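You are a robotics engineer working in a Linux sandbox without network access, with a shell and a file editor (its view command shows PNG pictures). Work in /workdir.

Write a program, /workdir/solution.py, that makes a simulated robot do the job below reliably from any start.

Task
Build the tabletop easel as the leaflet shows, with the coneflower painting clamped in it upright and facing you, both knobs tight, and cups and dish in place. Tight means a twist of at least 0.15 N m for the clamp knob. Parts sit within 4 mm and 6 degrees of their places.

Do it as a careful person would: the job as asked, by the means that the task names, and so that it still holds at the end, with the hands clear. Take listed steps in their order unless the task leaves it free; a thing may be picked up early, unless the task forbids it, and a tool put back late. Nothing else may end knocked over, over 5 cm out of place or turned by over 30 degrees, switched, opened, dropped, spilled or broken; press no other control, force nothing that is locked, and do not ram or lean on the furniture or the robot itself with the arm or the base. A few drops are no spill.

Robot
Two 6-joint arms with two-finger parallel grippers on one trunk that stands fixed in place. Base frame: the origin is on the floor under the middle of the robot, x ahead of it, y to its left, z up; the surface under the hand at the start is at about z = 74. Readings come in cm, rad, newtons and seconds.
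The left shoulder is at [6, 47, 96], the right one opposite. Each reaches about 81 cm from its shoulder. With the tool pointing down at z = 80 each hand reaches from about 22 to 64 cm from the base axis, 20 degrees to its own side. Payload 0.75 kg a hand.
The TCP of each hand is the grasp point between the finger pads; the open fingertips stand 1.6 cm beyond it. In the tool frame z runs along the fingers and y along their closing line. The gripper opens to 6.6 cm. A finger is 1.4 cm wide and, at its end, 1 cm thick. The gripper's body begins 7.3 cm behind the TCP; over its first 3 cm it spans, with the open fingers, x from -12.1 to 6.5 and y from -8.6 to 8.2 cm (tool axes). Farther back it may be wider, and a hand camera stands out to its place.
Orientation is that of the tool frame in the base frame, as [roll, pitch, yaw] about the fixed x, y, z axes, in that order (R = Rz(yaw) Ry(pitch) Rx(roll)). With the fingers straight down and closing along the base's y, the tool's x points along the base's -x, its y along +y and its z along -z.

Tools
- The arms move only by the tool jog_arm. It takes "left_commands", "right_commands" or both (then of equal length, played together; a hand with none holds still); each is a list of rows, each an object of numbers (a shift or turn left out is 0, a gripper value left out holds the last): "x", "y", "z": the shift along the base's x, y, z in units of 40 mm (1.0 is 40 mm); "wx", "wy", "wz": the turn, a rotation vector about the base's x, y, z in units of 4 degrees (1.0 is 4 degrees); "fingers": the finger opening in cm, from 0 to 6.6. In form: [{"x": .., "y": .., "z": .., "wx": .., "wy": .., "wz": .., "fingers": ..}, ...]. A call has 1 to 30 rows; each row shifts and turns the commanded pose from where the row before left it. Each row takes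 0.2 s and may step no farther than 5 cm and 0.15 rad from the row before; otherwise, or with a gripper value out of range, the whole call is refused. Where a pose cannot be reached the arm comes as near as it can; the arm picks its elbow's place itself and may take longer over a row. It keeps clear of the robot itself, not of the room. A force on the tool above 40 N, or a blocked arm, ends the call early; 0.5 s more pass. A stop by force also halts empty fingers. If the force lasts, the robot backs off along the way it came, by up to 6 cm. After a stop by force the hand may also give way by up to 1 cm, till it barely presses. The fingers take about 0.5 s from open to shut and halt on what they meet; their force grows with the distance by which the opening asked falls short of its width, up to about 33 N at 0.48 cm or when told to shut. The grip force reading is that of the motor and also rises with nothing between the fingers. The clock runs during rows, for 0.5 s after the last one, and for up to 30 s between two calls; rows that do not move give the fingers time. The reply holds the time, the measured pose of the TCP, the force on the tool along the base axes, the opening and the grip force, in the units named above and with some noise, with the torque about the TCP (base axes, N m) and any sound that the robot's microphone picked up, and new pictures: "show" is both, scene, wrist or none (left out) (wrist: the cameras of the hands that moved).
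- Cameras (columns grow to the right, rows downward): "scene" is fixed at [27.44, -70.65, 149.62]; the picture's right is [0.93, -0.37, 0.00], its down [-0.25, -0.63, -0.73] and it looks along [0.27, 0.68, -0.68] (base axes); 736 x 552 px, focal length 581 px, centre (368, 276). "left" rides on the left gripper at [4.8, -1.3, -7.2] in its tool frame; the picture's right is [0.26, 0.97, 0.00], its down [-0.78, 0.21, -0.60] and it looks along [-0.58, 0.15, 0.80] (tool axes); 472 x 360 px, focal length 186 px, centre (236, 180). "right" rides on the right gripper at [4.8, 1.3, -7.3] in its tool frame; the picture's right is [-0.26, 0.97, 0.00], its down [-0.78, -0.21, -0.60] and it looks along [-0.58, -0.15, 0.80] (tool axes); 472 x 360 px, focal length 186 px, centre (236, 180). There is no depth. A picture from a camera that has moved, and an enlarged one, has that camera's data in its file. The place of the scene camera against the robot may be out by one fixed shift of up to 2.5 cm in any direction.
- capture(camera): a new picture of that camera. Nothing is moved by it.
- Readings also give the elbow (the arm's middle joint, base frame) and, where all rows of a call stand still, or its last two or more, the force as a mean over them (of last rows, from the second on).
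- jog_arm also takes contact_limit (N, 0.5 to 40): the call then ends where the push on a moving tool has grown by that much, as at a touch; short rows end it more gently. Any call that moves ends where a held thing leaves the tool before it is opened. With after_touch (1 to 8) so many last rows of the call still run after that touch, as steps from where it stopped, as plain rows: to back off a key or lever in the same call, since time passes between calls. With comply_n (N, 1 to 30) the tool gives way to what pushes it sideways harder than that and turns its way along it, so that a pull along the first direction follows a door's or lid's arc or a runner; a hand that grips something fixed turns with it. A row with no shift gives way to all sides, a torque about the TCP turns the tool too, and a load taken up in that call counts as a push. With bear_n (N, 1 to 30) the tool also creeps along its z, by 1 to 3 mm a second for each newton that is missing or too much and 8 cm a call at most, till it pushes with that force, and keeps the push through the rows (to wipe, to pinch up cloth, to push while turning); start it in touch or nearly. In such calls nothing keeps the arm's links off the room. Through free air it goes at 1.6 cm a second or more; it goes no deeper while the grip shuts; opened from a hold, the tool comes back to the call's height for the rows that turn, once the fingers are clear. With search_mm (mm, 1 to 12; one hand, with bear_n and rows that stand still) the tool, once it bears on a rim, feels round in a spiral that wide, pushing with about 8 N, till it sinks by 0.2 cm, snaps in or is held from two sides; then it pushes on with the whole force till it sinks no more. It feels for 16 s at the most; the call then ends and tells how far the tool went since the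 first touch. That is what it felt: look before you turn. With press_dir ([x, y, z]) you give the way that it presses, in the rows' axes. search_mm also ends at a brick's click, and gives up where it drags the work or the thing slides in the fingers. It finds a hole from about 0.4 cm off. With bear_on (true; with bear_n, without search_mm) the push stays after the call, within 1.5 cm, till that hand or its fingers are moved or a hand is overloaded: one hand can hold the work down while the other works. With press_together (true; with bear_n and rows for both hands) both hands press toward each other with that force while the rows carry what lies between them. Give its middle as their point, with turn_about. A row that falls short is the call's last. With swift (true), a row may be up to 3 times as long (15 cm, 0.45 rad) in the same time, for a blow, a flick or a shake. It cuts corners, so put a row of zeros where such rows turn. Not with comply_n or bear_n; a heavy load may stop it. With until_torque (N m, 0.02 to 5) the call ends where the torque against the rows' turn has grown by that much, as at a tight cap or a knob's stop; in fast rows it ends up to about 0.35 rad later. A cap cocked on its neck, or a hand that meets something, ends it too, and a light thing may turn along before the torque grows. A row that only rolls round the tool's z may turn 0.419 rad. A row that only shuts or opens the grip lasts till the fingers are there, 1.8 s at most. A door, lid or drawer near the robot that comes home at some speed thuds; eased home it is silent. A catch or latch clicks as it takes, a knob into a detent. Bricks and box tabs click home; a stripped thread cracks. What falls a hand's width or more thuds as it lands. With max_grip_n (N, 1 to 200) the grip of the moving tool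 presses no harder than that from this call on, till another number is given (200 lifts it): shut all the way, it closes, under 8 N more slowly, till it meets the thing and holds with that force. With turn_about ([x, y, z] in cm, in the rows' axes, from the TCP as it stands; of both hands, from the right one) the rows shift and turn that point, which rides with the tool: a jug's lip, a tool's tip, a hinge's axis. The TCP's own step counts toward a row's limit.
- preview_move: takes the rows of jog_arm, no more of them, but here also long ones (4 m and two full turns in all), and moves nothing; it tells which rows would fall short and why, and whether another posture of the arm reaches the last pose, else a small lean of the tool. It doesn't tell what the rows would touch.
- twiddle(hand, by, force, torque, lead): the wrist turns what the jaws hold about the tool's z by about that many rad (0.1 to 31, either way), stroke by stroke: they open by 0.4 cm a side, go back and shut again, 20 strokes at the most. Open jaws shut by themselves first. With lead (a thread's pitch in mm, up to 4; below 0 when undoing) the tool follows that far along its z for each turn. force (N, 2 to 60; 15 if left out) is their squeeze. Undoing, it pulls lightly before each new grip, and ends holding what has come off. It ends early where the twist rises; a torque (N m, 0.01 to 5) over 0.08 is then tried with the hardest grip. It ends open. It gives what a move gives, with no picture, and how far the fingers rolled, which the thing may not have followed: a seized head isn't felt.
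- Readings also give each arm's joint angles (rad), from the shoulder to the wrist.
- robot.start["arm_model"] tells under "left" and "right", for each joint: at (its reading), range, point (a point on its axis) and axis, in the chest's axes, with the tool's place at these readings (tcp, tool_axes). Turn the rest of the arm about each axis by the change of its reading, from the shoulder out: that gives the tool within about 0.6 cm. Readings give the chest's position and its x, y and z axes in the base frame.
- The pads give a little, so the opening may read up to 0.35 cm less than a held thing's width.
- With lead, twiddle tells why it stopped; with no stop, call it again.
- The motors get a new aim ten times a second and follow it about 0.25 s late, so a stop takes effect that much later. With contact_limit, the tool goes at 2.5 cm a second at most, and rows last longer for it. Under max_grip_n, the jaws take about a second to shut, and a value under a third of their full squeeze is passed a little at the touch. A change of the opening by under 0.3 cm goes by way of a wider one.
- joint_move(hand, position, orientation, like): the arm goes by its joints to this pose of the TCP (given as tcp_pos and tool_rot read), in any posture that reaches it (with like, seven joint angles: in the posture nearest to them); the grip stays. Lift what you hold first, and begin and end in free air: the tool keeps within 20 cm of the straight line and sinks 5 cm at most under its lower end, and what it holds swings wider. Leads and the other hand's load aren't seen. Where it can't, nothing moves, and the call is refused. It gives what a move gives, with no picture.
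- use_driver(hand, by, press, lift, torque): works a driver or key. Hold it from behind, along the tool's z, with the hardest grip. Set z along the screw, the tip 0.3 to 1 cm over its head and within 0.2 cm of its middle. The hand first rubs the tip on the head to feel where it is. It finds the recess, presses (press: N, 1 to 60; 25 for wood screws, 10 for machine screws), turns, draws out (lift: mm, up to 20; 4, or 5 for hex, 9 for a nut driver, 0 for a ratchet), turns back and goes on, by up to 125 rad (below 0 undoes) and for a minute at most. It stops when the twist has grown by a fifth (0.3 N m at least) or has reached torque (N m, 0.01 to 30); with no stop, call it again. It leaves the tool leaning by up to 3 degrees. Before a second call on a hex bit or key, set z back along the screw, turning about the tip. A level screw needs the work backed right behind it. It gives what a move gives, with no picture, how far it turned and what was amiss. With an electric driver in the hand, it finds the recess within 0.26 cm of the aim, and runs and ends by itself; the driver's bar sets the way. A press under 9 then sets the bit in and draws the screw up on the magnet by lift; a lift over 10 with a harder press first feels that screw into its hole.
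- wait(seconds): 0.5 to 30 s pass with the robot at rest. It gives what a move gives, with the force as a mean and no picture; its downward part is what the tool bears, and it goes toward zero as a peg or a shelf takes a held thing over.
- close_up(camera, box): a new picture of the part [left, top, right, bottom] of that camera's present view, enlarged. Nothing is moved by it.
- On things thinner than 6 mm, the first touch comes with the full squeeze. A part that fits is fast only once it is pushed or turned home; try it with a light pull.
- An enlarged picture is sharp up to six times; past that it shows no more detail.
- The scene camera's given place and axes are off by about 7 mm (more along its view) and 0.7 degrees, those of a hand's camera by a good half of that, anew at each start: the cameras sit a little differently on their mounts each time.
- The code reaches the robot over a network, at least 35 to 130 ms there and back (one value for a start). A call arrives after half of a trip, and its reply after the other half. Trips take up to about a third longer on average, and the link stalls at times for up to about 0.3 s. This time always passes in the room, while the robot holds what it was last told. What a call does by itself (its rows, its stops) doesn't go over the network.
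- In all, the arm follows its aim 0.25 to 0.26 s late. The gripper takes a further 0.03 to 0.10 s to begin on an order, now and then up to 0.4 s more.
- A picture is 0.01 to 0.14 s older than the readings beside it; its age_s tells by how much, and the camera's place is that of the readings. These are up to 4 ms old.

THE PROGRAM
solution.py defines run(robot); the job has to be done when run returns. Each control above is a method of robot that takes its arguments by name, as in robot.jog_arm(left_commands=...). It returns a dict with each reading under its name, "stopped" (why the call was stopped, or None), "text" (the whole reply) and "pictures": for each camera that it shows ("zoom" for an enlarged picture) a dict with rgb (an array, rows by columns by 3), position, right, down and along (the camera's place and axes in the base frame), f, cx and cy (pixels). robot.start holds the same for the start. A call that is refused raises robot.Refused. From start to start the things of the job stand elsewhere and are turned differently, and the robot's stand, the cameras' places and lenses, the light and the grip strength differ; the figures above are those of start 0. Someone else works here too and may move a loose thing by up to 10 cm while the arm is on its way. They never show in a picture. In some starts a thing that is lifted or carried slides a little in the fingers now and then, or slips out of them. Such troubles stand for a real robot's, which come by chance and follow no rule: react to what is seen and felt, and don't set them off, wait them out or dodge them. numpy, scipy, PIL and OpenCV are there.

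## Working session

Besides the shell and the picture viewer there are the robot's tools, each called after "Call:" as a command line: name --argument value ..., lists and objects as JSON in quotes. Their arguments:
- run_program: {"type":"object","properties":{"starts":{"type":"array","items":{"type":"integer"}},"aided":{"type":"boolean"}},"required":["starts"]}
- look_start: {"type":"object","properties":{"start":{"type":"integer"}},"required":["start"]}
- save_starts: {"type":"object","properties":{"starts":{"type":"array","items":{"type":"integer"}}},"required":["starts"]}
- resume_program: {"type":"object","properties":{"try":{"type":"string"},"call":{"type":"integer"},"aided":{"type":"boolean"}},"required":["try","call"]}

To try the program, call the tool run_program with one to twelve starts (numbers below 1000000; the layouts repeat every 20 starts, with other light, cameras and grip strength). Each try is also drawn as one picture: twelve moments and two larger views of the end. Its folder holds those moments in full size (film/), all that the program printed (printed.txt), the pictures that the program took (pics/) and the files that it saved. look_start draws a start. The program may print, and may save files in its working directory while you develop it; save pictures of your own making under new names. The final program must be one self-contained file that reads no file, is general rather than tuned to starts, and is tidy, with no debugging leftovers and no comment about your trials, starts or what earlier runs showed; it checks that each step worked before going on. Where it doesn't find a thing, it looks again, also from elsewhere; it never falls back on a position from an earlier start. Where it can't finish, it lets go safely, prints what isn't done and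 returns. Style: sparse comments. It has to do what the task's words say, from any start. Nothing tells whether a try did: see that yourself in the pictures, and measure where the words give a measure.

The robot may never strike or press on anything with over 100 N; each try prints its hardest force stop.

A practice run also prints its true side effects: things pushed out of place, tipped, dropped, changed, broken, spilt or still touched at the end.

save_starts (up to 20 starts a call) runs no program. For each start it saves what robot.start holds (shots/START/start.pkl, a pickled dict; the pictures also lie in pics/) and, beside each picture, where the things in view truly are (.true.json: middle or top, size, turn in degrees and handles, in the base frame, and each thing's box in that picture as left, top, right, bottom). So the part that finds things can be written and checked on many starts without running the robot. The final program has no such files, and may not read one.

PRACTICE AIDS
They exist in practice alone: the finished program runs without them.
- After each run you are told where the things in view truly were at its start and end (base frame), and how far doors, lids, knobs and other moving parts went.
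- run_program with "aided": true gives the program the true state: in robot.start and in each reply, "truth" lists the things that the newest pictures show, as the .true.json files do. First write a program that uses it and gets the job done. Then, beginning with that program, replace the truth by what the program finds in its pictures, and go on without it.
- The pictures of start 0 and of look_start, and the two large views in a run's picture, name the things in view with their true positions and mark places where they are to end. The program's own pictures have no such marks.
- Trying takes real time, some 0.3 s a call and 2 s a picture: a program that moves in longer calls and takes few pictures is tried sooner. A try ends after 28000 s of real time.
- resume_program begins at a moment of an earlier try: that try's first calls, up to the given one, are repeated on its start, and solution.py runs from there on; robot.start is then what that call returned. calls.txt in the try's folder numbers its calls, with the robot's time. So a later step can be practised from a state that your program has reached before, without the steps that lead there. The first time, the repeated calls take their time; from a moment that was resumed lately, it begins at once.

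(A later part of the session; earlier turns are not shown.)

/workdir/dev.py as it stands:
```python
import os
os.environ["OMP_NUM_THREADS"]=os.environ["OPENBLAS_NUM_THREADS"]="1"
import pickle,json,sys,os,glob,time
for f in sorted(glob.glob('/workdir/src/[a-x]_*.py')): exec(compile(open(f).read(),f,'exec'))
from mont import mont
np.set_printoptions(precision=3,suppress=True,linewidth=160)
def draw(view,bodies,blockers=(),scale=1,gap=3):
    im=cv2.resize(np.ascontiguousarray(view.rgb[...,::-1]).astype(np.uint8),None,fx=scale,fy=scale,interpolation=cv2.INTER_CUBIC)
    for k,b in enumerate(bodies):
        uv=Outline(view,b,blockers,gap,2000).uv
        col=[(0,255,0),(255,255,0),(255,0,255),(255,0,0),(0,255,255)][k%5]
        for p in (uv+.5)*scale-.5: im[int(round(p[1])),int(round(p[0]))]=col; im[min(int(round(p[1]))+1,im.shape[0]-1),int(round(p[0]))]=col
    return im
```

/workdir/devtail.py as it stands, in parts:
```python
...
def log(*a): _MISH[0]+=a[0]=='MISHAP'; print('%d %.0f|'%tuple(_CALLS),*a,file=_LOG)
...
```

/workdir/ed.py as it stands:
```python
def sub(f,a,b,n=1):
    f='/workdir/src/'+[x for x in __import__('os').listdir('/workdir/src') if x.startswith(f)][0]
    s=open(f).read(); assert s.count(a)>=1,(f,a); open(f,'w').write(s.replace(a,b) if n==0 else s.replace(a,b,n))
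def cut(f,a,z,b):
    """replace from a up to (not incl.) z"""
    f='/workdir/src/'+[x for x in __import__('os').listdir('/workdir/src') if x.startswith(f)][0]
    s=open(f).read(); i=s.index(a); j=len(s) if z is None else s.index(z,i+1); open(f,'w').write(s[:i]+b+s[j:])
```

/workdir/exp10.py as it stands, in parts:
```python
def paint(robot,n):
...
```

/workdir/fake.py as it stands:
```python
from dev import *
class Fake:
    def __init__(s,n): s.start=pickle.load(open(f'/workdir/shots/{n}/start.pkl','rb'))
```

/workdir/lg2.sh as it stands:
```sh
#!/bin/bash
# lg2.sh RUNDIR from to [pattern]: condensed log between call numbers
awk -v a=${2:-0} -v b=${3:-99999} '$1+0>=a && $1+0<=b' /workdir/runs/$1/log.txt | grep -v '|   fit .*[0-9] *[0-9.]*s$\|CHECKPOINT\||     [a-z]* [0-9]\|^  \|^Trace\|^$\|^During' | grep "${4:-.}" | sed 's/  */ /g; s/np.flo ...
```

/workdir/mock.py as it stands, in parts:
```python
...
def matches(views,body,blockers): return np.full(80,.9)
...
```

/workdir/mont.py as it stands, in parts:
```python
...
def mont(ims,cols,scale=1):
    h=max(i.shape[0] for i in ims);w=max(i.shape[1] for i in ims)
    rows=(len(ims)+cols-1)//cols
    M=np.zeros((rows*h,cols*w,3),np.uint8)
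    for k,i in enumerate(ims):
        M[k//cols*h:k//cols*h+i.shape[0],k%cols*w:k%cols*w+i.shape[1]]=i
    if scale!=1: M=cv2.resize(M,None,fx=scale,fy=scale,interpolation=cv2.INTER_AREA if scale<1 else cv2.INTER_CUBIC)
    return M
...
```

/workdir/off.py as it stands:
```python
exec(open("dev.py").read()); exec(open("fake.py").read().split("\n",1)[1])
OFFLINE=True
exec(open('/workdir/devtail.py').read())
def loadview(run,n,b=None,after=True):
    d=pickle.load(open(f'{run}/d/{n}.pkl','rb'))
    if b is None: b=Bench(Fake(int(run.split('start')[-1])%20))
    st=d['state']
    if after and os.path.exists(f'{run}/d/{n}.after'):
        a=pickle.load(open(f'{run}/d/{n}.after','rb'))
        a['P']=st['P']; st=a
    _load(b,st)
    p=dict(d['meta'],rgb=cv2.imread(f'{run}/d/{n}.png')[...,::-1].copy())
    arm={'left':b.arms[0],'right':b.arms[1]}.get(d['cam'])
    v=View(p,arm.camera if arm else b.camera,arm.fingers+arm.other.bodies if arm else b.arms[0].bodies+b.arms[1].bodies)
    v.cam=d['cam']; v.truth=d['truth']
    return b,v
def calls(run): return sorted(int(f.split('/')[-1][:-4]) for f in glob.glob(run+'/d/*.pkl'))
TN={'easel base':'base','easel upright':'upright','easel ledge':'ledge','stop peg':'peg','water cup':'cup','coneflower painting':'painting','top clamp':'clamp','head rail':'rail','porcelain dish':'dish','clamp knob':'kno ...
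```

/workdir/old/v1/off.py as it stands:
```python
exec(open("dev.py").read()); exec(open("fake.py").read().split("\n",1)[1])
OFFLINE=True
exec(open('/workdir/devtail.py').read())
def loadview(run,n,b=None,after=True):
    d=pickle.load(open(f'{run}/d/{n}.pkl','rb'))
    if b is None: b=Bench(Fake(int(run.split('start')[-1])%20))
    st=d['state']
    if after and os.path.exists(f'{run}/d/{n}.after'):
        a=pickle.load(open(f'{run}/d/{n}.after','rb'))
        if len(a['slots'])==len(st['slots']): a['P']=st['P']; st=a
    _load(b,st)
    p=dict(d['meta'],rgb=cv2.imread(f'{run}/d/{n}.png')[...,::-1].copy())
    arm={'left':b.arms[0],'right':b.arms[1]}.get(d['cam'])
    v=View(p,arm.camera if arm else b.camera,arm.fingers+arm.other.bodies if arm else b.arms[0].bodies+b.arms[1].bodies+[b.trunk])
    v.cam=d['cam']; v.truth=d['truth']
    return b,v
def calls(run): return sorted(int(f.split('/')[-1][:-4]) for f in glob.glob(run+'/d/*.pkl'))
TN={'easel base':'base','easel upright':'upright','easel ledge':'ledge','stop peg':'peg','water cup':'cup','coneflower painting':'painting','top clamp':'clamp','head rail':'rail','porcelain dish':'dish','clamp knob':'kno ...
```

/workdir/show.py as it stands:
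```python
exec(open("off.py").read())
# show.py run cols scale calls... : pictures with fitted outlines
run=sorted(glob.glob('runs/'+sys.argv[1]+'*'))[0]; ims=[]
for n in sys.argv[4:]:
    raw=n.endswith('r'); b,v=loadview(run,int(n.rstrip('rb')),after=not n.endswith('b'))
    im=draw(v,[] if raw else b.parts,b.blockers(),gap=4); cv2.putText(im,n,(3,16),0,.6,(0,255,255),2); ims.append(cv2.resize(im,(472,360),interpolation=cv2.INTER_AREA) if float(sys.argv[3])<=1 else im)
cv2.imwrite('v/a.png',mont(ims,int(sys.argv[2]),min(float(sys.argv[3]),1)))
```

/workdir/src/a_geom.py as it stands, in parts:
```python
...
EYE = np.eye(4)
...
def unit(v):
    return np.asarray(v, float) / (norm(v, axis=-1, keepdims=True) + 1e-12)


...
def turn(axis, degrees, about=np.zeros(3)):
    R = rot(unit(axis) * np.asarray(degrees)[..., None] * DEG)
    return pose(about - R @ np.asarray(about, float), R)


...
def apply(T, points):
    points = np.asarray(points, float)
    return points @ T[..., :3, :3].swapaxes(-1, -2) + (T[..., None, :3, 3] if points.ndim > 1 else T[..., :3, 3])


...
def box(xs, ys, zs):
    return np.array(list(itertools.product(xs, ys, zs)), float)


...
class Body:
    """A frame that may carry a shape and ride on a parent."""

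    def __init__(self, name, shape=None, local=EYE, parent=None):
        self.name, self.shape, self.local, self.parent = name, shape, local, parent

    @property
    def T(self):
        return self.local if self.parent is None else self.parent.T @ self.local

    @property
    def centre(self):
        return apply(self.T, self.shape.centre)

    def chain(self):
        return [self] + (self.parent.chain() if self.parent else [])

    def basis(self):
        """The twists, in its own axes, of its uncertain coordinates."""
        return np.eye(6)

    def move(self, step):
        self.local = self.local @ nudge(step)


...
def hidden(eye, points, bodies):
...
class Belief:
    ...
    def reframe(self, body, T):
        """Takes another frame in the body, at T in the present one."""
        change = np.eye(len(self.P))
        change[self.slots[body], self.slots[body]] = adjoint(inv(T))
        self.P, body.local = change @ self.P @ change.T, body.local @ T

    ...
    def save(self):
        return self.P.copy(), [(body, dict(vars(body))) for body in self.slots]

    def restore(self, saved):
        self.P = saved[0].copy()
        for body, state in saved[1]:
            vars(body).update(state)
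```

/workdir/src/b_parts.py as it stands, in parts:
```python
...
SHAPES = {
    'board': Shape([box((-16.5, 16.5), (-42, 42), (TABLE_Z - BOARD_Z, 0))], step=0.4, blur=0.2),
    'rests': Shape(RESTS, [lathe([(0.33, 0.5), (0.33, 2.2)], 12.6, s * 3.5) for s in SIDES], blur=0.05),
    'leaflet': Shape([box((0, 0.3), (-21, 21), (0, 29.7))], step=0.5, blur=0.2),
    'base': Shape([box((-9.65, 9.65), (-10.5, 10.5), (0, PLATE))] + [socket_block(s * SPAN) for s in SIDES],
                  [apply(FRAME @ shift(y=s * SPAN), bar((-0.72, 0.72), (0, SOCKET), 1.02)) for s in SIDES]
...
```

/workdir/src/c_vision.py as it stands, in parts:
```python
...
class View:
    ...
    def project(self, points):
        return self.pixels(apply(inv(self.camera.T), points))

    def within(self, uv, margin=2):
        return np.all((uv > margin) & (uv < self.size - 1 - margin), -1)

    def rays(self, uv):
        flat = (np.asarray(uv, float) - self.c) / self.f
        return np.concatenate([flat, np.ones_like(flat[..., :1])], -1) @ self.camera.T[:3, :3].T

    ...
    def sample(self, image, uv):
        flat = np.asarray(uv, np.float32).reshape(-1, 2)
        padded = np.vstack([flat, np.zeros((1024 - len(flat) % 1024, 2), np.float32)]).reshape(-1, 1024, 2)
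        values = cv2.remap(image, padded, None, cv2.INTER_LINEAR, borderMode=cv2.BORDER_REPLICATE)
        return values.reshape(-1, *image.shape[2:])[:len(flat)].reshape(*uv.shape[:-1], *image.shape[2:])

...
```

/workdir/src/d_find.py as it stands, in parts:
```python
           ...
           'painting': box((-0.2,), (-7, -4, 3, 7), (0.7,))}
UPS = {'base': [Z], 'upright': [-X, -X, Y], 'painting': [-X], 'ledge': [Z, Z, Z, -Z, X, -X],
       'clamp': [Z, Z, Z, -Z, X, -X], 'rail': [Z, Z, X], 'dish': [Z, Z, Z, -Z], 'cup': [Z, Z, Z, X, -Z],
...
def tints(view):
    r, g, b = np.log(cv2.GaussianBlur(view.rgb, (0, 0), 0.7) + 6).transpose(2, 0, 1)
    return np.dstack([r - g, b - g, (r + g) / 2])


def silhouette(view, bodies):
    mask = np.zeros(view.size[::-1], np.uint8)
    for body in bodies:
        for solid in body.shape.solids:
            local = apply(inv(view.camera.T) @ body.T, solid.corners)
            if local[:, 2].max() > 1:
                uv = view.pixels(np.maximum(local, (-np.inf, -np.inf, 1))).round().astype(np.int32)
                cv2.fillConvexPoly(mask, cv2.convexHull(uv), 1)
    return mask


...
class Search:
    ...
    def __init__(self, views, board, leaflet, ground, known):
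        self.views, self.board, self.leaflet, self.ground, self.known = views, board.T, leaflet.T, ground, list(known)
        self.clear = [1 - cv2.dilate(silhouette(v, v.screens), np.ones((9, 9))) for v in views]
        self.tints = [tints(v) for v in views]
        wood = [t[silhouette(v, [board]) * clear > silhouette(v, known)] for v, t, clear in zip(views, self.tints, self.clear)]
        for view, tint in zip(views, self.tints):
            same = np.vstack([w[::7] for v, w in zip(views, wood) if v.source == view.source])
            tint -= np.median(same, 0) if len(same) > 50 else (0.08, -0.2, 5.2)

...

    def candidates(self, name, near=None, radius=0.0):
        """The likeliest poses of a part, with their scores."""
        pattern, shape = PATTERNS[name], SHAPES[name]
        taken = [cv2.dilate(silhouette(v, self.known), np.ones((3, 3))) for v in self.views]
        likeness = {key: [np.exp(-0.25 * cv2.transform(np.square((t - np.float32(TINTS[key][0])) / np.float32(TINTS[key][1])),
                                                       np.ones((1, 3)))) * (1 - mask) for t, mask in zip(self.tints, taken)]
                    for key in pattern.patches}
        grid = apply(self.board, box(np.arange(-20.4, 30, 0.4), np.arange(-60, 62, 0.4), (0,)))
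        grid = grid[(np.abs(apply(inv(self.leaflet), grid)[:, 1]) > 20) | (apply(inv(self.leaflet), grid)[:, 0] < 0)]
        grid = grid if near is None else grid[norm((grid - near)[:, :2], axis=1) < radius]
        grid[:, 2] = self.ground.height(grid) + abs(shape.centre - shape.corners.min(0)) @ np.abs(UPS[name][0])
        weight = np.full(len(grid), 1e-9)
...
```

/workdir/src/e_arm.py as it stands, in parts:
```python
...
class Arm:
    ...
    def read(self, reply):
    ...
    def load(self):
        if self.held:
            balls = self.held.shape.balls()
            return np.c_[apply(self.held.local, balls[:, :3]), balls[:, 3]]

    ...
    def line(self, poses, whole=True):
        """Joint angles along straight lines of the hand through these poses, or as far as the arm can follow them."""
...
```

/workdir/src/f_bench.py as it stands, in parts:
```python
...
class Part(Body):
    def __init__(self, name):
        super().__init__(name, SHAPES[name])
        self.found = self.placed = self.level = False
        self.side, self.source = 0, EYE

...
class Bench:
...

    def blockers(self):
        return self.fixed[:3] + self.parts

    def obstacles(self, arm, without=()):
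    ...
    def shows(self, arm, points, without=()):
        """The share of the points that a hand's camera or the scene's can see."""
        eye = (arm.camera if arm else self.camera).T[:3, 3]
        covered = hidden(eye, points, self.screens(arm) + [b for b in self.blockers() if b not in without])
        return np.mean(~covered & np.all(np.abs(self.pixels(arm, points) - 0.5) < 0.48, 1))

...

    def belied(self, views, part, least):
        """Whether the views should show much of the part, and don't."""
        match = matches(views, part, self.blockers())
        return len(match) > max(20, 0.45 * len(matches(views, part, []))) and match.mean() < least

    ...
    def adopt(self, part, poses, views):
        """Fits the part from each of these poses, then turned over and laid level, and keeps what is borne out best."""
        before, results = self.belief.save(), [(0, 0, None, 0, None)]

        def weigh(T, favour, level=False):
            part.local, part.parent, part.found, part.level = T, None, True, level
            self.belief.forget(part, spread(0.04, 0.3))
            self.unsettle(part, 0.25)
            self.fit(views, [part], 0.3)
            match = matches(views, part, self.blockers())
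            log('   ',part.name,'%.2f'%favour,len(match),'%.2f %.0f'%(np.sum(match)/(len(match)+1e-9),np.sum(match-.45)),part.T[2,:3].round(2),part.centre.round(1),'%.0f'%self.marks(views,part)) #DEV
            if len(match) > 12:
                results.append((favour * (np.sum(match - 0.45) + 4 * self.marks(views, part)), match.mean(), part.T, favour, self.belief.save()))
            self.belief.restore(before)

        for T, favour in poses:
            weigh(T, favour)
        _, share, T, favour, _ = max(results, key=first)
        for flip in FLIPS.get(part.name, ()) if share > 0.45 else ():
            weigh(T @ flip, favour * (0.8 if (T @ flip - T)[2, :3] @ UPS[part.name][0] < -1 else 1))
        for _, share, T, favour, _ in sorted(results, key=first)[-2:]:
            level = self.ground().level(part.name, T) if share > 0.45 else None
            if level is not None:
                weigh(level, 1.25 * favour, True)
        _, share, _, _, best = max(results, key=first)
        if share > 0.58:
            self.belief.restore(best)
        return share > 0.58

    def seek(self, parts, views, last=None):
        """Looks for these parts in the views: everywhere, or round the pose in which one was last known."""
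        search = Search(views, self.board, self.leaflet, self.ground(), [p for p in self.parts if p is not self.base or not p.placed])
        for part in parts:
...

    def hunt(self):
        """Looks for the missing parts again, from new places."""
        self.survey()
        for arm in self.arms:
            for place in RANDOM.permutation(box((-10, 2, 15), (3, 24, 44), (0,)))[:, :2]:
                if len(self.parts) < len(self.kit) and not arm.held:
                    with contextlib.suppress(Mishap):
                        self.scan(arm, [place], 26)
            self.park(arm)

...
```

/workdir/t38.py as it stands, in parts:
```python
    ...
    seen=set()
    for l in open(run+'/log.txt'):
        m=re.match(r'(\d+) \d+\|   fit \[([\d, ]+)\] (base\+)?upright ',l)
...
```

View /workdir/v/a.png

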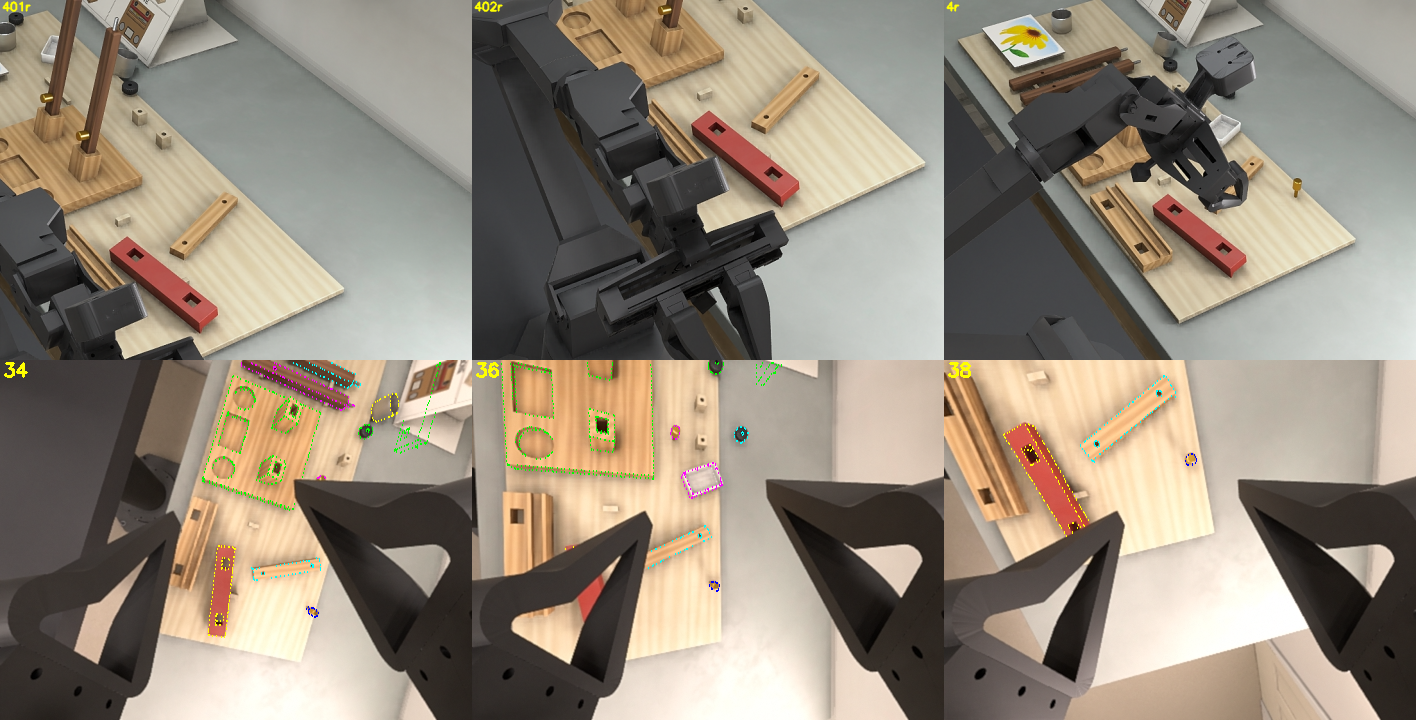

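```bash
cd /workdir; W=200 ./lg2.sh 033_start1026 99 165; awk '$1>=99 && $1<=127' runs/033_start1026/moves.txt | cut -c1-210; for s in 1010 1011 1012 1014 1015 1017 1018 1019 1021; do echo == $s; W=130 ./lg2.sh 033_start$s 0 99999 "MISHAP\|SOUND\|RAKE\|IN THE WAY"; done
```

```text
99 266| PLAN knob [('9.6', 'l', 'Spot'), ('10.4', 'l', 'Spot'), ('11.8', 'l', 'Spot')]
99 266| hold left [ 0.28 -0.04 1. ] z [-0.68 0.18 -0.71] y [-0.25 -0.97 -0. ] q [-0.54 1.09 0.91 -0.25 0.38 0.32]
108 286| STOP stopped in row 6 (left hand): the force on the tool passed its limit at 40 N (the readings are from after the stop); the commanded pose is now the measured one
108 286| MISHAP stopped in row 6 (left hand): the force on the tool passed its limit at 40 N (the readings are from after the stop); the commanded pose is now the measured one
116 296| EASEL 0.65 0.63 0.56 [-5.66 0.77] 0.1
116 296| ASIDE knob
116 296| PLAN knob [('10.0', 'l', 'Spot'), ('10.8', 'l', 'Spot'), ('12.2', 'l', 'Spot')]
116 296| hold left [-0.16 0.21 1. ] z [ 0.36 -0.61 -0.71] y [ 0.86 0.5 -0. ] q [-0.01 -1. 2.12 -0. 1.31 -0.01]
126 329| STOP stopped in row 5 (left hand): the force on the tool passed its limit at 40 N (the readings are from after the stop); the commanded pose is now the measured one
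126 329| MISHAP stopped in row 5 (left hand): the force on the tool passed its limit at 40 N (the readings are from after the stop); the commanded pose is now the measured one
134 338| EASEL 0.64 0.63 0.57 [-5.66 0.77] 0.1
134 338| ASIDE knob
134 338| PLAN knob [('7.3', 'l', 'Spot'), ('7.4', 'l', 'Spot'), ('7.4', 'l', 'Spot')]
134 338| hold left [-0.16 0.2 0.87] z [ 0.36 -0.62 -0.7 ] y [ 0.86 0.5 -0. ] q [-0.01 -0.99 2.12 -0. 1.3 -0.01]
144 368| ASIDE dish
144 368| PLAN dish [('9.1', 'l', 'Spot'), ('9.1', 'l', 'Spot'), ('9.3', 'l', 'Spot')]
144 368| hold left [-0. -3.15 1.5 ] z [ 0.71 -0. -0.71] y [ 0. 1. -0.] q [-0.66 0.84 1.27 -0.84 0.47 1.14]
157 410| closing, off by [ 0.11 -0.13 0.07] [ 14.2 -13.1 -8. ]
158 411| gap 0.20 for 0.30
161 413| PLAN dish [('7.7', 'l', 'Spot'), ('7.7', 'l', 'Spot'), ('8.0', 'l', 'Spot')]
161 413| hold left [-0.09 -3.21 1.34] z [ 0.72 -0. -0.69] y [ 0. 1. -0.] q [-0.7 1.04 0.96 -0.68 0.53 0.95]
100 jog_arm ('l', [-0.84, 1.0, 0.82, 0.01, 0.41, -0.12], [-0.84, 0.95, 0.8, 0.02, 0.4, -0.14], [7.6, -8.1, -6.0], 2.55) 
101 jog_arm ('l', [-1.25, 1.01, 1.0, 0.39, 0.36, -0.54], [-1.25, 1.01, 0.98, 0.4, 0.35, -0.55], [1.4, -5.4, 2.1], 2.55) 
103 jog_arm ('l', [-1.25, 1.05, 0.96, 0.44, 0.32, -0.58], [-1.25, 1.06, 0.96, 0.44, 0.32, -0.59], [-4.8, 16.4, 12.0], 2.55) 
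104 jog_arm ('l', [-1.25, 1.05, 0.96, 0.44, 0.32, -0.58], [-1.25, 1.06, 0.97, 0.44, 0.33, -0.59], [-3.9, 12.2, 18.4], 2.55) 
105 jog_arm ('l', [-1.25, 1.06, 0.96, 0.44, 0.32, -0.58], [-1.25, 1.06, 0.97, 0.44, 0.33, -0.59], [-4.0, 12.6, 23.5], 2.55) 
106 jog_arm ('l', [-1.25, 1.06, 0.96, 0.43, 0.32, -0.57], [-1.25, 1.06, 0.97, 0.44, 0.33, -0.59], [-5.2, 7.4, 26.2], 2.55) 
107 jog_arm ('l', [-1.25, 1.06, 0.95, 0.42, 0.33, -0.56], [-1.25, 1.06, 0.97, 0.44, 0.33, -0.59], [-4.6, 4.3, 34.0], 2.55) 
108 jog_arm ('l', [-1.25, 1.06, 0.95, 0.44, 0.33, -0.58], [-1.25, 1.06, 0.97, 0.44, 0.33, -0.59], [2.4, -2.9, -0.3], 2.55) 
109 jog_arm ('l', [-1.25, 1.06, 0.95, 0.45, 0.33, -0.58], [-1.26, 1.06, 0.95, 0.44, 0.33, -0.58], [1.9, -2.7, 0.2], 2.55) 
110 jog_arm ('r', [-1.61, -1.12, 2.51, 0.01, 0.5, -0.01], [-1.6, -1.11, 2.5, -0.0, 0.49, -0.0], [0.6, -1.4, -0.8], 3.15) 
111 jog_arm ('l', [-0.71, 0.18, 1.44, 0.24, 0.75, -0.32], [0.0, -1.01, 2.15, -0.0, 1.3, 0.0], [11.2, -8.8, 1.6], 2.55) 
112 jog_arm ('l', [-0.01, -1.0, 2.12, -0.0, 1.31, -0.01], [0.0, -1.01, 2.15, -0.0, 1.3, 0.0], [2.5, 0.1, 4.2], 2.55) 
117 jog_arm ('l', [-0.74, 0.18, 1.46, 0.22, 0.77, -0.31], [-1.25, 1.01, 0.97, 0.41, 0.35, -0.55], [-7.3, 8.3, -3.5], 2.55) 
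118 jog_arm ('l', [-1.25, 1.04, 0.95, 0.36, 0.39, -0.5], [-1.25, 1.01, 0.97, 0.41, 0.35, -0.55], [-3.7, 17.4, 5.1], 2.55) 
120 jog_arm ('l', [-1.25, 1.06, 0.95, 0.44, 0.3, -0.57], [-1.25, 1.05, 0.99, 0.47, 0.29, -0.62], [0.9, -2.1, 13.3], 2.55) 
121 jog_arm ('l', [-1.25, 1.06, 0.97, 0.47, 0.29, -0.61], [-1.25, 1.05, 0.99, 0.47, 0.3, -0.62], [2.3, -14.1, 13.3], 2.55) 
122 jog_arm ('l', [-1.25, 1.06, 0.97, 0.48, 0.3, -0.61], [-1.25, 1.05, 0.99, 0.46, 0.3, -0.62], [3.2, -8.7, 18.2], 2.45) 
123 jog_arm ('l', [-1.25, 1.06, 0.97, 0.46, 0.3, -0.59], [-1.25, 1.05, 0.99, 0.46, 0.3, -0.62], [-1.2, 3.7, 25.7], 2.45) 
124 jog_arm ('l', [-1.25, 1.06, 0.97, 0.46, 0.3, -0.61], [-1.25, 1.05, 0.99, 0.47, 0.3, -0.62], [0.8, 4.2, 32.3], 2.45) 
125 jog_arm ('l', [-1.25, 1.06, 0.97, 0.45, 0.3, -0.59], [-1.25, 1.05, 0.99, 0.47, 0.3, -0.62], [-0.4, 4.1, 37.1], 2.45) 
126 jog_arm ('l', [-1.25, 1.06, 0.97, 0.46, 0.3, -0.62], [-1.25, 1.07, 0.98, 0.48, 0.28, -0.63], [1.4, -4.0, -0.3], 2.45) 
127 jog_arm ('l', [-1.25, 1.06, 0.97, 0.46, 0.3, -0.62], [-1.25, 1.06, 0.97, 0.46, 0.3, -0.62], [1.0, -2.8, -0.8], 2.45) 
== 1010
== 1011
690 1121| MISHAP the knob is not in the hand as it should be
== 1012
46 112| MISHAP no way was found to bring the peg to its place
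55 143| MISHAP no way was found to bring the peg to its place
64 174| MISHAP no way was found to bring the peg to its place
73 204| MISHAP no way was found to bring the peg to its place
82 230| MISHAP no way was found to bring the peg to its place
91 255| MISHAP no way was found to bring the peg to its place
100 290| MISHAP no way was found to bring the peg to its place
109 321| MISHAP no way was found to bring the peg to its place
118 346| MISHAP no way was found to bring the peg to its place
127 380| MISHAP no way was found to bring the peg to its place
309 674| MISHAP the peg is not home
== 1014
== 1015
== 1017
== 1018
354 622| MISHAP the peg is not home
== 1019
110 234| RAKE knob right [ 20.88 -15.74 -0.31] [-0.12 -0.08 0.99] [ 0.5 0.95 0.74 0.98 0.65 -1.33]
== 1021
142 286| MISHAP stopped in row 1 (left hand): the held thing left the tool; the commanded pose is now the measured one
```

```bash
cd /workdir; python show.py 033_start1026 3 1 98 102 113 114 119 132; cp v/a.png v/b.png; python show.py 033_start1019 3 1 9 10 11 493 584 583; grep -n "def hidden" -A14 src/a_geom.py; grep -n "def balls" -A12 src/a_geom.py;  grep -n "class Belief" -A95 src/a_geom.py
```

```text
282:def hidden(eye, points, bodies):
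283-    covered, rays = np.zeros(len(points), bool), unit(points - eye)
284-    for body in bodies:
285-        T = body.T
286-        to = apply(T, body.shape.centre) - eye
287-        near = np.flatnonzero(~covered & (to @ to - np.maximum(rays @ to, 0) ** 2 < body.shape.radius ** 2))
288-        if len(near):
289-            covered[near] = body.shape.hides((eye - T[:3, 3]) @ T[:3, :3], (points[near] - T[:3, 3]) @ T[:3, :3])
290-    return covered
291-
292-
293-# ---------------------------------------------------------------- what is known how well
294-
295-def spread(cm, degrees):
296-    """A pose covariance from one or three figures each for shift and turn."""
169:    def balls(self):
170-        """Rows of centre and radius that fill the solid, and its corners."""
171-        r = self.half.min()
172-        grid = box(*(np.linspace(r - h, h - r, int(np.ceil(2 * (h - r) / max(1.5 * r, 1.3))) + 1) for h in self.half))
173-        corners = box(*[(-1, 1)] * 3) * (self.half - np.array((0.3, 0.3, 0)) * self.round)
174-        return np.vstack([np.c_[grid + self.centre, np.full(len(grid), r)], np.c_[corners + self.centre, np.zeros(8)]])
175-
176-
177-class Shape:
178-    """Convex solids less convex holes, with points along the edges that a camera may see."""
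179-
180-    def __init__(self, solids, holes=(), step=0.15, blur=0.02, keep=None, rough=False):
181-        self.blur, self.rough = blur, rough
--
207:    def balls(self):
208-        return np.vstack([s.balls() for s in self.solids])
209-
210-    def inside(self, points):
211-        hit = np.any([s.depth(points) < 0 for s in self.solids], 0)
212-        for hole in self.holes:
213-            hit &= hole.depth(points) > 0
214-        return hit
215-
216-    def hides(self, eye, points):
217-        """Which points lie behind this shape as seen from eye (all in the shape's frame)."""
218-        rays = points - eye
219-        length = norm(rays, axis=1)
300:class Belief:
301-    """The joint covariance of all uncertain bodies: the arms' errors, the cameras' mounts and the parts."""
302-
303-    def __init__(self):
304-        self.slots, self.P = {}, np.zeros((0, 0))
305-
306-    def forget(self, body, cov, frame=None):
307-        if body not in self.slots:
308-            self.slots[body] = slice(len(self.P), len(self.P) + len(cov))
309-            self.P = np.pad(self.P, (0, len(cov)))
310-        self.P[self.slots[body]] = self.P[:, self.slots[body]] = 0
311-        self.loosen(body, cov, frame)
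312-
313-    def loosen(self, body, cov, frame=None):
314-        """Adds cov, given in the body's own axes or in those of a frame."""
315-        if frame is not None:
316-            to_body = adjoint(inv(body.T) @ frame)
317-            cov = to_body @ cov @ to_body.T
318-        self.P[self.slots[body], self.slots[body]] += cov
319-
320-    def rates(self, body, other, frame):
321-        """How the body moves against the other, as a twist in frame, with each coordinate."""
322-        rates, back = np.zeros((6, len(self.P))), inv(frame)
323-        mine, theirs = body.chain(), other.chain() if other else []
324-        for link in set(mine) ^ set(theirs):
325-            if link in self.slots:
326-                rates[:, self.slots[link]] = (1 if link in mine else -1) * adjoint(back @ link.T) @ link.basis()
327-        return rates
328-
329-    def attach(self, body, parent):
330-        """Lets the body ride on another parent from now on."""
331-        change = np.eye(len(self.P))
332-        change[self.slots[body]] = self.rates(body, parent, body.T)
333-        self.P = change @ self.P @ change.T
334-        body.local, body.parent = (body.T if parent is None else inv(parent.T) @ body.T), parent
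335-
336-    def reframe(self, body, T):
337-        """Takes another frame in the body, at T in the present one."""
338-        change = np.eye(len(self.P))
339-        change[self.slots[body], self.slots[body]] = adjoint(inv(T))
340-        self.P, body.local = change @ self.P @ change.T, body.local @ T
341-
342-    def tie(self, body, other, frame, error, cm):
343-        """Takes in that the body, which seems off by error along the frame's x and y, is not off against the other."""
344-        rates = self.rates(body, other, frame)[:2]
345-        gain = self.P @ rates.T @ inv(rates @ self.P @ rates.T + cm ** 2 * np.eye(2))
346-        self.move(-gain @ error)
347-        self.P = self.P - gain @ rates @ self.P
348-
349-    def move(self, step):
350-        for body, slot in self.slots.items():
351-            if step[slot].any():
352-                body.move(step[slot])
353-
354-    def save(self):
355-        return self.P.copy(), [(body, dict(vars(body))) for body in self.slots]
356-
357-    def restore(self, saved):
358-        self.P = saved[0].copy()
359-        for body, state in saved[1]:
360-            vars(body).update(state)
```

View /workdir/v/b.png

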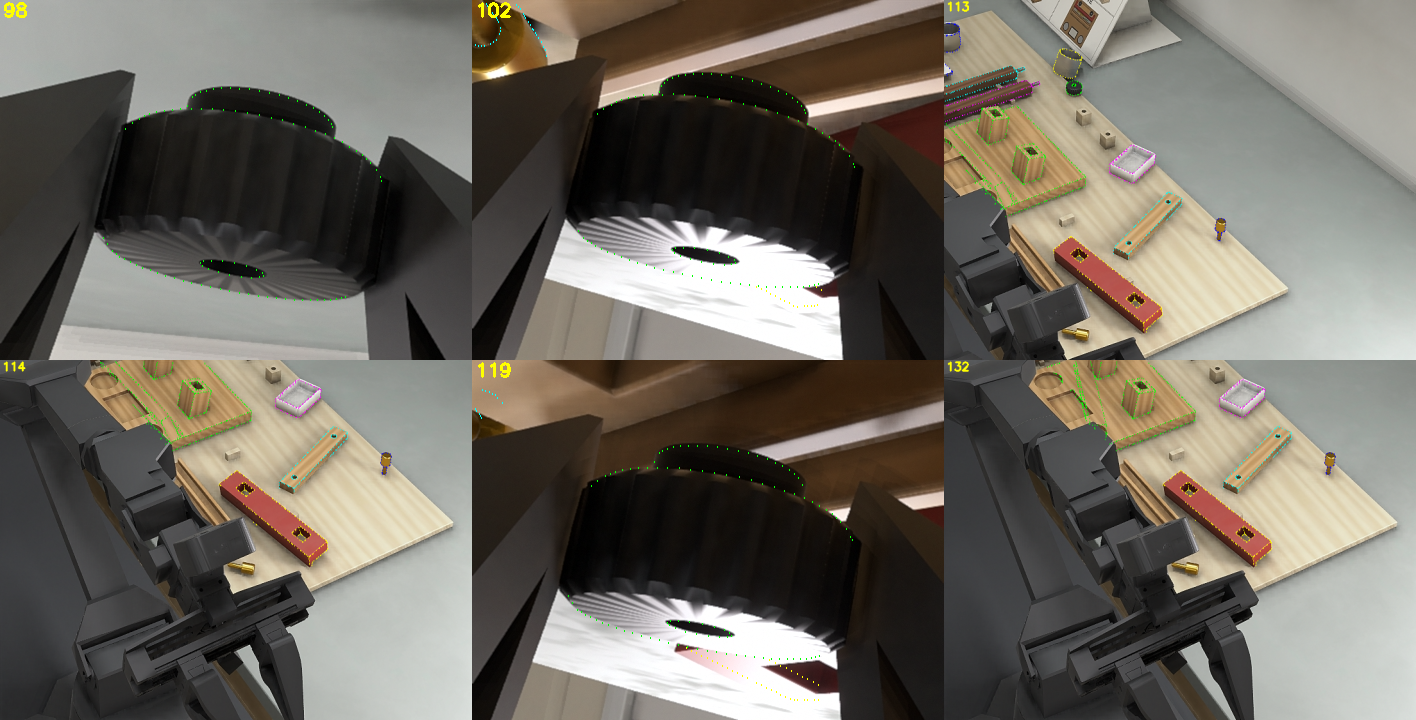

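View /workdir/v/a.png

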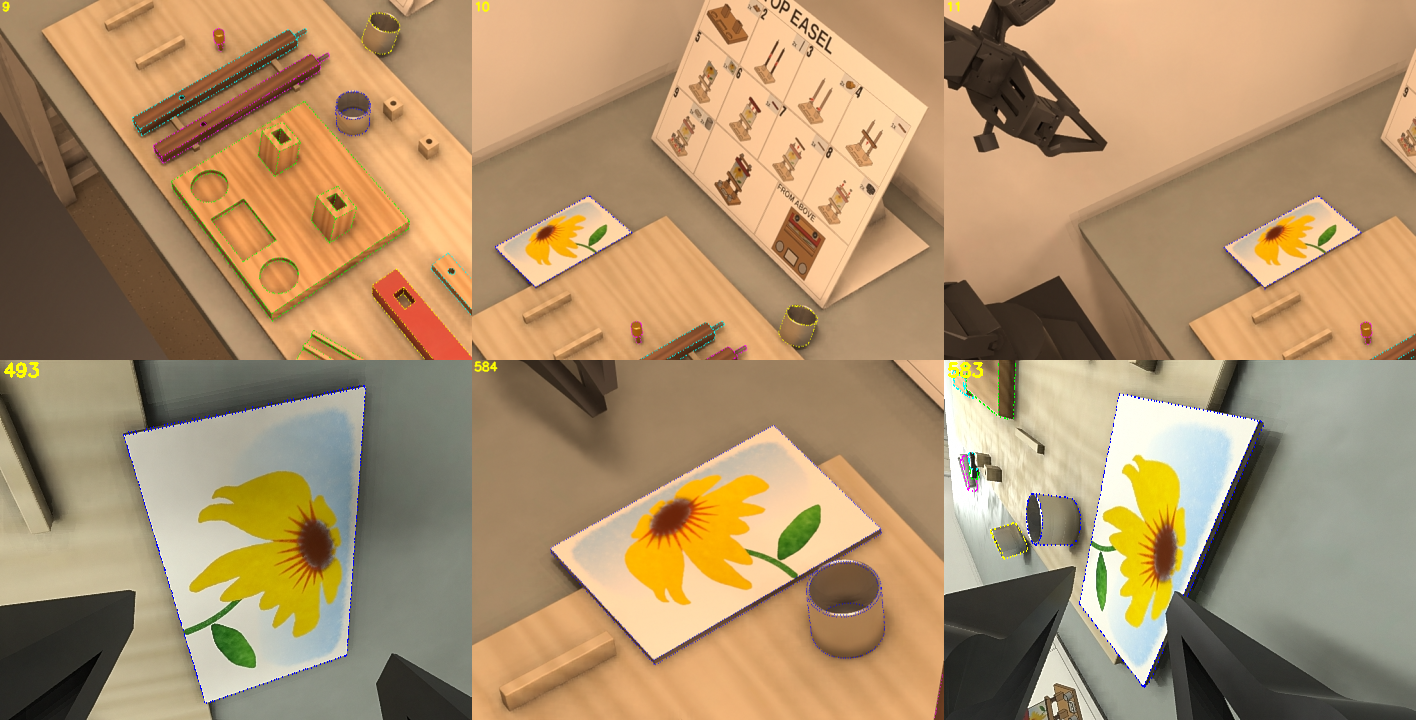

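```bash
cd /workdir; cat > t43.py <<'E'
exec(open("off.py").read())
ims=[]
for s in (1010,1011,1012,1014,1015,1017,1018,1021,1019):
    run='runs/033_start%d'%s
    L=[l for l in open(run+'/log.txt') if '|   fit' in l and '] painting 0' in l]
    ns=[int(x) for l in L for x in l.split('[')[1].split(']')[0].split(',')]
    b=None; best=[]
    for n in sorted(set(ns)):
        b,v=loadview(run,n,b); p=b.kit[3]
        if p.held or p.placed: continue
        G=box((-0.2,),np.linspace(8,-8,320),np.linspace(11,0,220)); uv=v.project(apply(p.T,G))
        if v.within(uv).mean()>.99: best.append((np.ptp(uv,axis=0).prod(),n,v.sample(v.rgb,uv).reshape(320,220,3).transpose(1,0,2)))
    if best:
        _,n,im=max(best,key=first); im=np.ascontiguousarray(im[...,::-1].astype(np.uint8))
        for y in range(-8,9,2): cv2.line(im,(int((8-y)*20),0),(int((8-y)*20),6),(0,0,255))
        for z in range(0,12,1): cv2.line(im,(0,int((11-z)*20)),(6,int((11-z)*20)),(0,0,255))
        cv2.putText(im,'%d %d'%(s,n),(10,20),0,.5,(0,0,0)); ims.append(im)
        if s==1010: cv2.imwrite('v/paint.png',best[0][2][...,::-1]); np.save('v/paint.npy',max(best,key=first)[2])
cv2.imwrite('v/a.png',mont(ims,3,1))
E
python t43.py
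```

```text
[ WARN:0@3.828] global loadsave.cpp:1063 imwrite_ Unsupported depth image for selected encoder is fallbacked to CV_8U.
```

View /workdir/v/a.png

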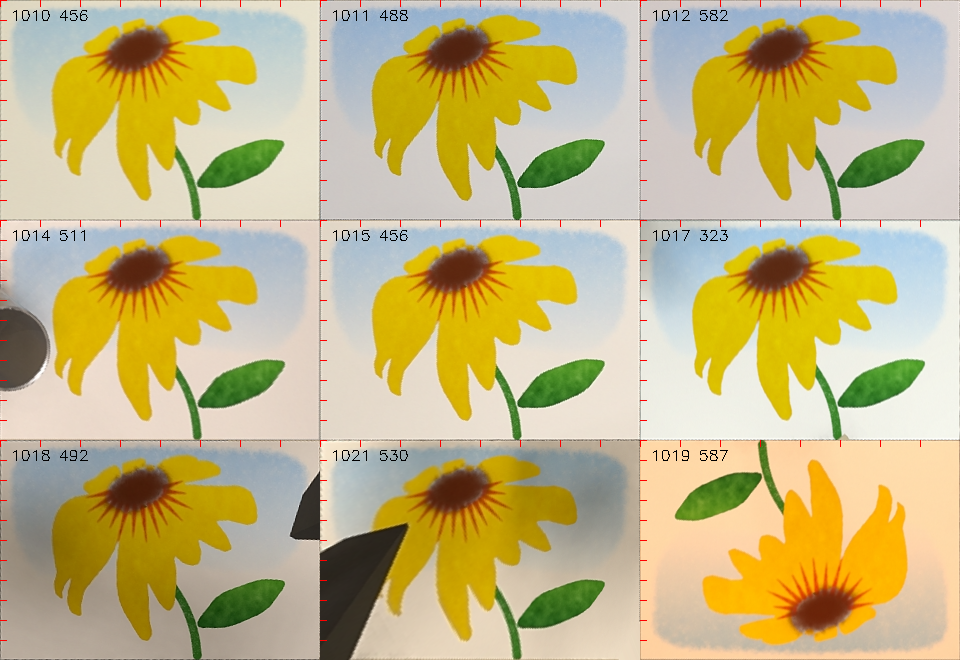

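```bash
cd /workdir; cat ed.py; python - <<'E'
import numpy as np
im=np.load('v/paint.npy'); y=np.log(im[...,1]+6)-np.log(im[...,2]+6)
m=(y>np.percentile(y,15)+0.45).reshape(11,20,16,20)[:,6:14,:,6:14].mean((1,3))>0.5
for r in m: print(''.join('#' if c else '.' for c in r))
print((m!=m[::-1,::-1]).sum(), m.sum())
E
grep -n "^def box" -A5 src/a_geom.py; grep -n "^def turn" -A8 src/a_geom.py; grep -n "marks\|MARKS" src/*.py | cut -c1-140
```

```text
def sub(f,a,b,n=1):
    f='/workdir/src/'+[x for x in __import__('os').listdir('/workdir/src') if x.startswith(f)][0]
    s=open(f).read(); assert s.count(a)>=1,(f,a); open(f,'w').write(s.replace(a,b) if n==0 else s.replace(a,b,n))
def cut(f,a,z,b):
    """replace from a up to (not incl.) z"""
    f='/workdir/src/'+[x for x in __import__('os').listdir('/workdir/src') if x.startswith(f)][0]
    s=open(f).read(); i=s.index(a); j=len(s) if z is None else s.index(z,i+1); open(f,'w').write(s[:i]+b+s[j:])
................
.....######.....
....########....
...##########...
...########.....
...#######......
...##.###.......
...#..#.#...##..
......#...###...
.......#.#......
................
54 55
118:def box(xs, ys, zs):
119-    return np.array(list(itertools.product(xs, ys, zs)), float)
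120-
121-
122-def prism(outline, zs):
123-    return np.array([(x, y, z) for x, y in outline for z in zs], float)
63:def turn(axis, degrees, about=np.zeros(3)):
64-    R = rot(unit(axis) * np.asarray(degrees)[..., None] * DEG)
65-    return pose(about - R @ np.asarray(about, float), R)
66-
67-
68-def facing(z, y):
69-    """The rotation with this z axis and its y axis as near as can be to y."""
70-    z = unit(z)
71-    x = unit(np.cross(y, z))
src/b_parts.py:33:MARKS = Shape(*UPRIGHT, step=0.05, keep=lambda P: (np.abs(P[:, 1]) < 0.4) & (P[:, 2] > 1) & (np.abs(P[:, 2] - SHOULDER) > 
src/e_arm.py:265:        marks = np.r_[0, 0, np.cumsum(np.minimum(ramp[:count], ramp[count - 1::-1]))]
src/e_arm.py:266:        q = np.stack([np.interp(marks * run[-1] / marks[-1], run, column) for column in fine.T], 1)
src/f_bench.py:123:    def marks(self, views, part, T=EYE):
src/f_bench.py:125:        marks = Body('marks', MARKS, part.T @ T)
src/f_bench.py:126:        return np.sum(matches(views, marks, [b for b in self.blockers() if b is not part]) - 0.45) if part.name == 'uprig
src/f_bench.py:200:            log('   ',part.name,'%.2f'%favour,len(match),'%.2f %.0f'%(np.sum(match)/(len(match)+1e-9),np.sum(match-.45)),
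src/f_bench.py:202:                results.append((favour * (np.sum(match - 0.45) + 4 * self.marks(views, part)), match.mean(), part.T, favo
src/g_handling.py:752:            flipped = self.marks(views, part, FLIPS['upright'][0]) > max(self.marks(views, part), -5) + 15
src/g_handling.py:753:            log('   marks %.0f %.0f'%(self.marks(views,part),self.marks(views,part,FLIPS['upright'][0]))) if part.name
```

```bash
cd /workdir; cp -r src bak/src_034pre; cat > t22.py <<'E'
from ed import *
sub('d',"""UPS = {'base'""","""# Where the painting is yellow or green, in squares of 1 cm.
FLOWER = np.array([[square == '#' for square in row] for row in (
    '................',
    '.....######.....',
    '....########....',
    '...##########...',
    '...########.....',
    '...#######......',
    '...##.###.......',
    '...#..#.#...##..',
    '......#...###...',
    '.......#.#......',
    '................')]).T.ravel()
SQUARES = box((0,), np.arange(7.5, -8, -1), np.arange(10.5, 0, -1))
WAYS_ROUND = [EYE] + [turn(axis, 180, SHAPES['painting'].centre) for axis in (X, Y, Z)]
UPS = {'base'""")
sub('d',"""def silhouette(view, bodies):""","""def misfit(view, T, blockers):
    \"\"\"How many squares of the painting have the wrong colour in the view for it to have the pose T.\"\"\"
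    points = apply(T, SQUARES)
    seen, front = view.shows(points, blockers), unit(points.mean(0) - view.camera.T[:3, 3]) @ T[:3, 0]
    if seen.sum() < 20 or abs(front) < 0.2:
        return 0
    yellow = -view.sample(tints(view), view.project(points[seen]))[:, 1]
    return np.sum((yellow > np.percentile(yellow, 15) + 0.45) != (FLOWER[seen] & (front > 0)))


def silhouette(view, bodies):""")
sub('c',"""    def rays(self, uv):""","""    def shows(self, points, blockers):
        return self.within(self.project(points)) & ~hidden(self.camera.T[:3, 3], points, self.screens + blockers)

    def rays(self, uv):""")
sub('d',"self.ground, self.known = views, board.T, leaflet.T, ground, list(known)","self.ground = views, board.T, leaflet.T, ground")
sub('d','''    def candidates(self, name, near=None, radius=0.0):
        """The likeliest poses of a part, with their scores."""''','''    def candidates(self, name, known, near=None, radius=0.0):
        """The likeliest poses of a part beside the known ones, with their scores."""''')
sub('d',"silhouette(v, self.known)","silhouette(v, known)")
sub('f',"self.found = self.placed = self.level = False","self.found = self.plain = self.placed = self.level = False")
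sub('f','''    def blockers(self):
        return self.fixed[:3] + self.parts
''','''    @property
    def wanted(self):
        """The parts that are missing or have not been seen plainly."""
        return [p for p in self.kit if not (p.found and p.plain)]

    def blockers(self, but=None):
        return self.fixed[:3] + [p for p in self.parts if p is not but]
''')
sub('f',"matches(views, marks, [b for b in self.blockers() if b is not part])","matches(views, marks, self.blockers(part))")
sub('f','''    def belied(self, views, part, least):''','''    def right_way_round(self, views, part):
        """False if the flower shows that the painting is another way round than was thought, which is then put right."""
        if part.name != 'painting':
            return True
        misfits = [sum(misfit(view, part.T @ T, self.blockers(part)) for view in views) for T in WAYS_ROUND]
        log('   flower',*misfits) #DEV
        if misfits[0] < min(misfits) + 15:
            return True
        self.belief.reframe(part, WAYS_ROUND[np.argmin(misfits)])
        return False

    def belied(self, views, part, least):''')
cut('f','''        if share > 0.58:
            self.belief.restore(best)
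        return share > 0.58
''','''    def hunt(self):''','''        if share > 0.58:
            self.belief.restore(best)
            self.right_way_round(views, part)
            points = apply(part.T, part.shape.corners + part.shape.centre) / 2 + part.T[:3, 3] * 0
        return share > 0.58

''')
E
python t22.py; grep -n "seek(\|len(self.parts) < len(self.kit)\|not p.found" src/*.py | cut -c1-150; sed -n 177,206p src/a_geom.py
```

```text
src/f_bench.py:242:                if len(self.parts) < len(self.kit) and not arm.held:
src/f_bench.py:252:            if self.orient(view) and len(self.parts) < len(self.kit):
src/f_bench.py:253:                self.seek([p for p in self.kit if not p.found], [view])
src/f_bench.py:275:        if len(self.parts) < len(self.kit):
src/g_handling.py:544:            self.seek([part], views + [wide], T)
class Shape:
    """Convex solids less convex holes, with points along the edges that a camera may see."""

    def __init__(self, solids, holes=(), step=0.15, blur=0.02, keep=None, rough=False):
        self.blur, self.rough = blur, rough
        self.solids, self.holes = [Convex(c) for c in solids], [Convex(c) for c in holes]
        self.corners = np.vstack([s.corners for s in self.solids])
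        self.centre = (self.corners.min(0) + self.corners.max(0)) / 2
        self.radius = norm(self.corners - self.centre, axis=1).max()
        if step:
            self.trace_edges(step, keep)

    def trace_edges(self, step, keep):
        rows = []
        for piece in self.solids + self.holes:
            for a, b, n1, n2 in piece.edges:
                soft = n1 @ n2 > 0.6
                if not (soft and piece in self.holes):
                    count = int(norm(b - a) / step + 0.437) or 1
                    points = a + np.outer((np.arange(count) + 0.5) / count, b - a)
                    rows.append(np.c_[points, np.tile(np.r_[unit(b - a), n1, n2, soft], (count, 1))])
        rows = np.vstack(rows)
        P, along, n1 = rows[:, :3], rows[:, 3:6], rows[:, 6:9]
        ring = np.arange(12) * np.pi / 6 + 0.13
        filled = np.mean([self.inside(P + 0.02 * (np.cos(a) * n1 + np.sin(a) * np.cross(along, n1))) for a in ring], 0)
        rows = rows[np.where(rows[:, 12] > 0, filled < 0.55, np.abs(filled - 0.5) > 0.1) & (filled > 0) & (filled < 1)]
        rows = rows[keep(rows[:, :3])] if keep else rows
        self.P, self.along, self.n1, self.n2 = np.split(rows[:, :12], 4, axis=1)
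        self.soft = rows[:, 12] > 0
```

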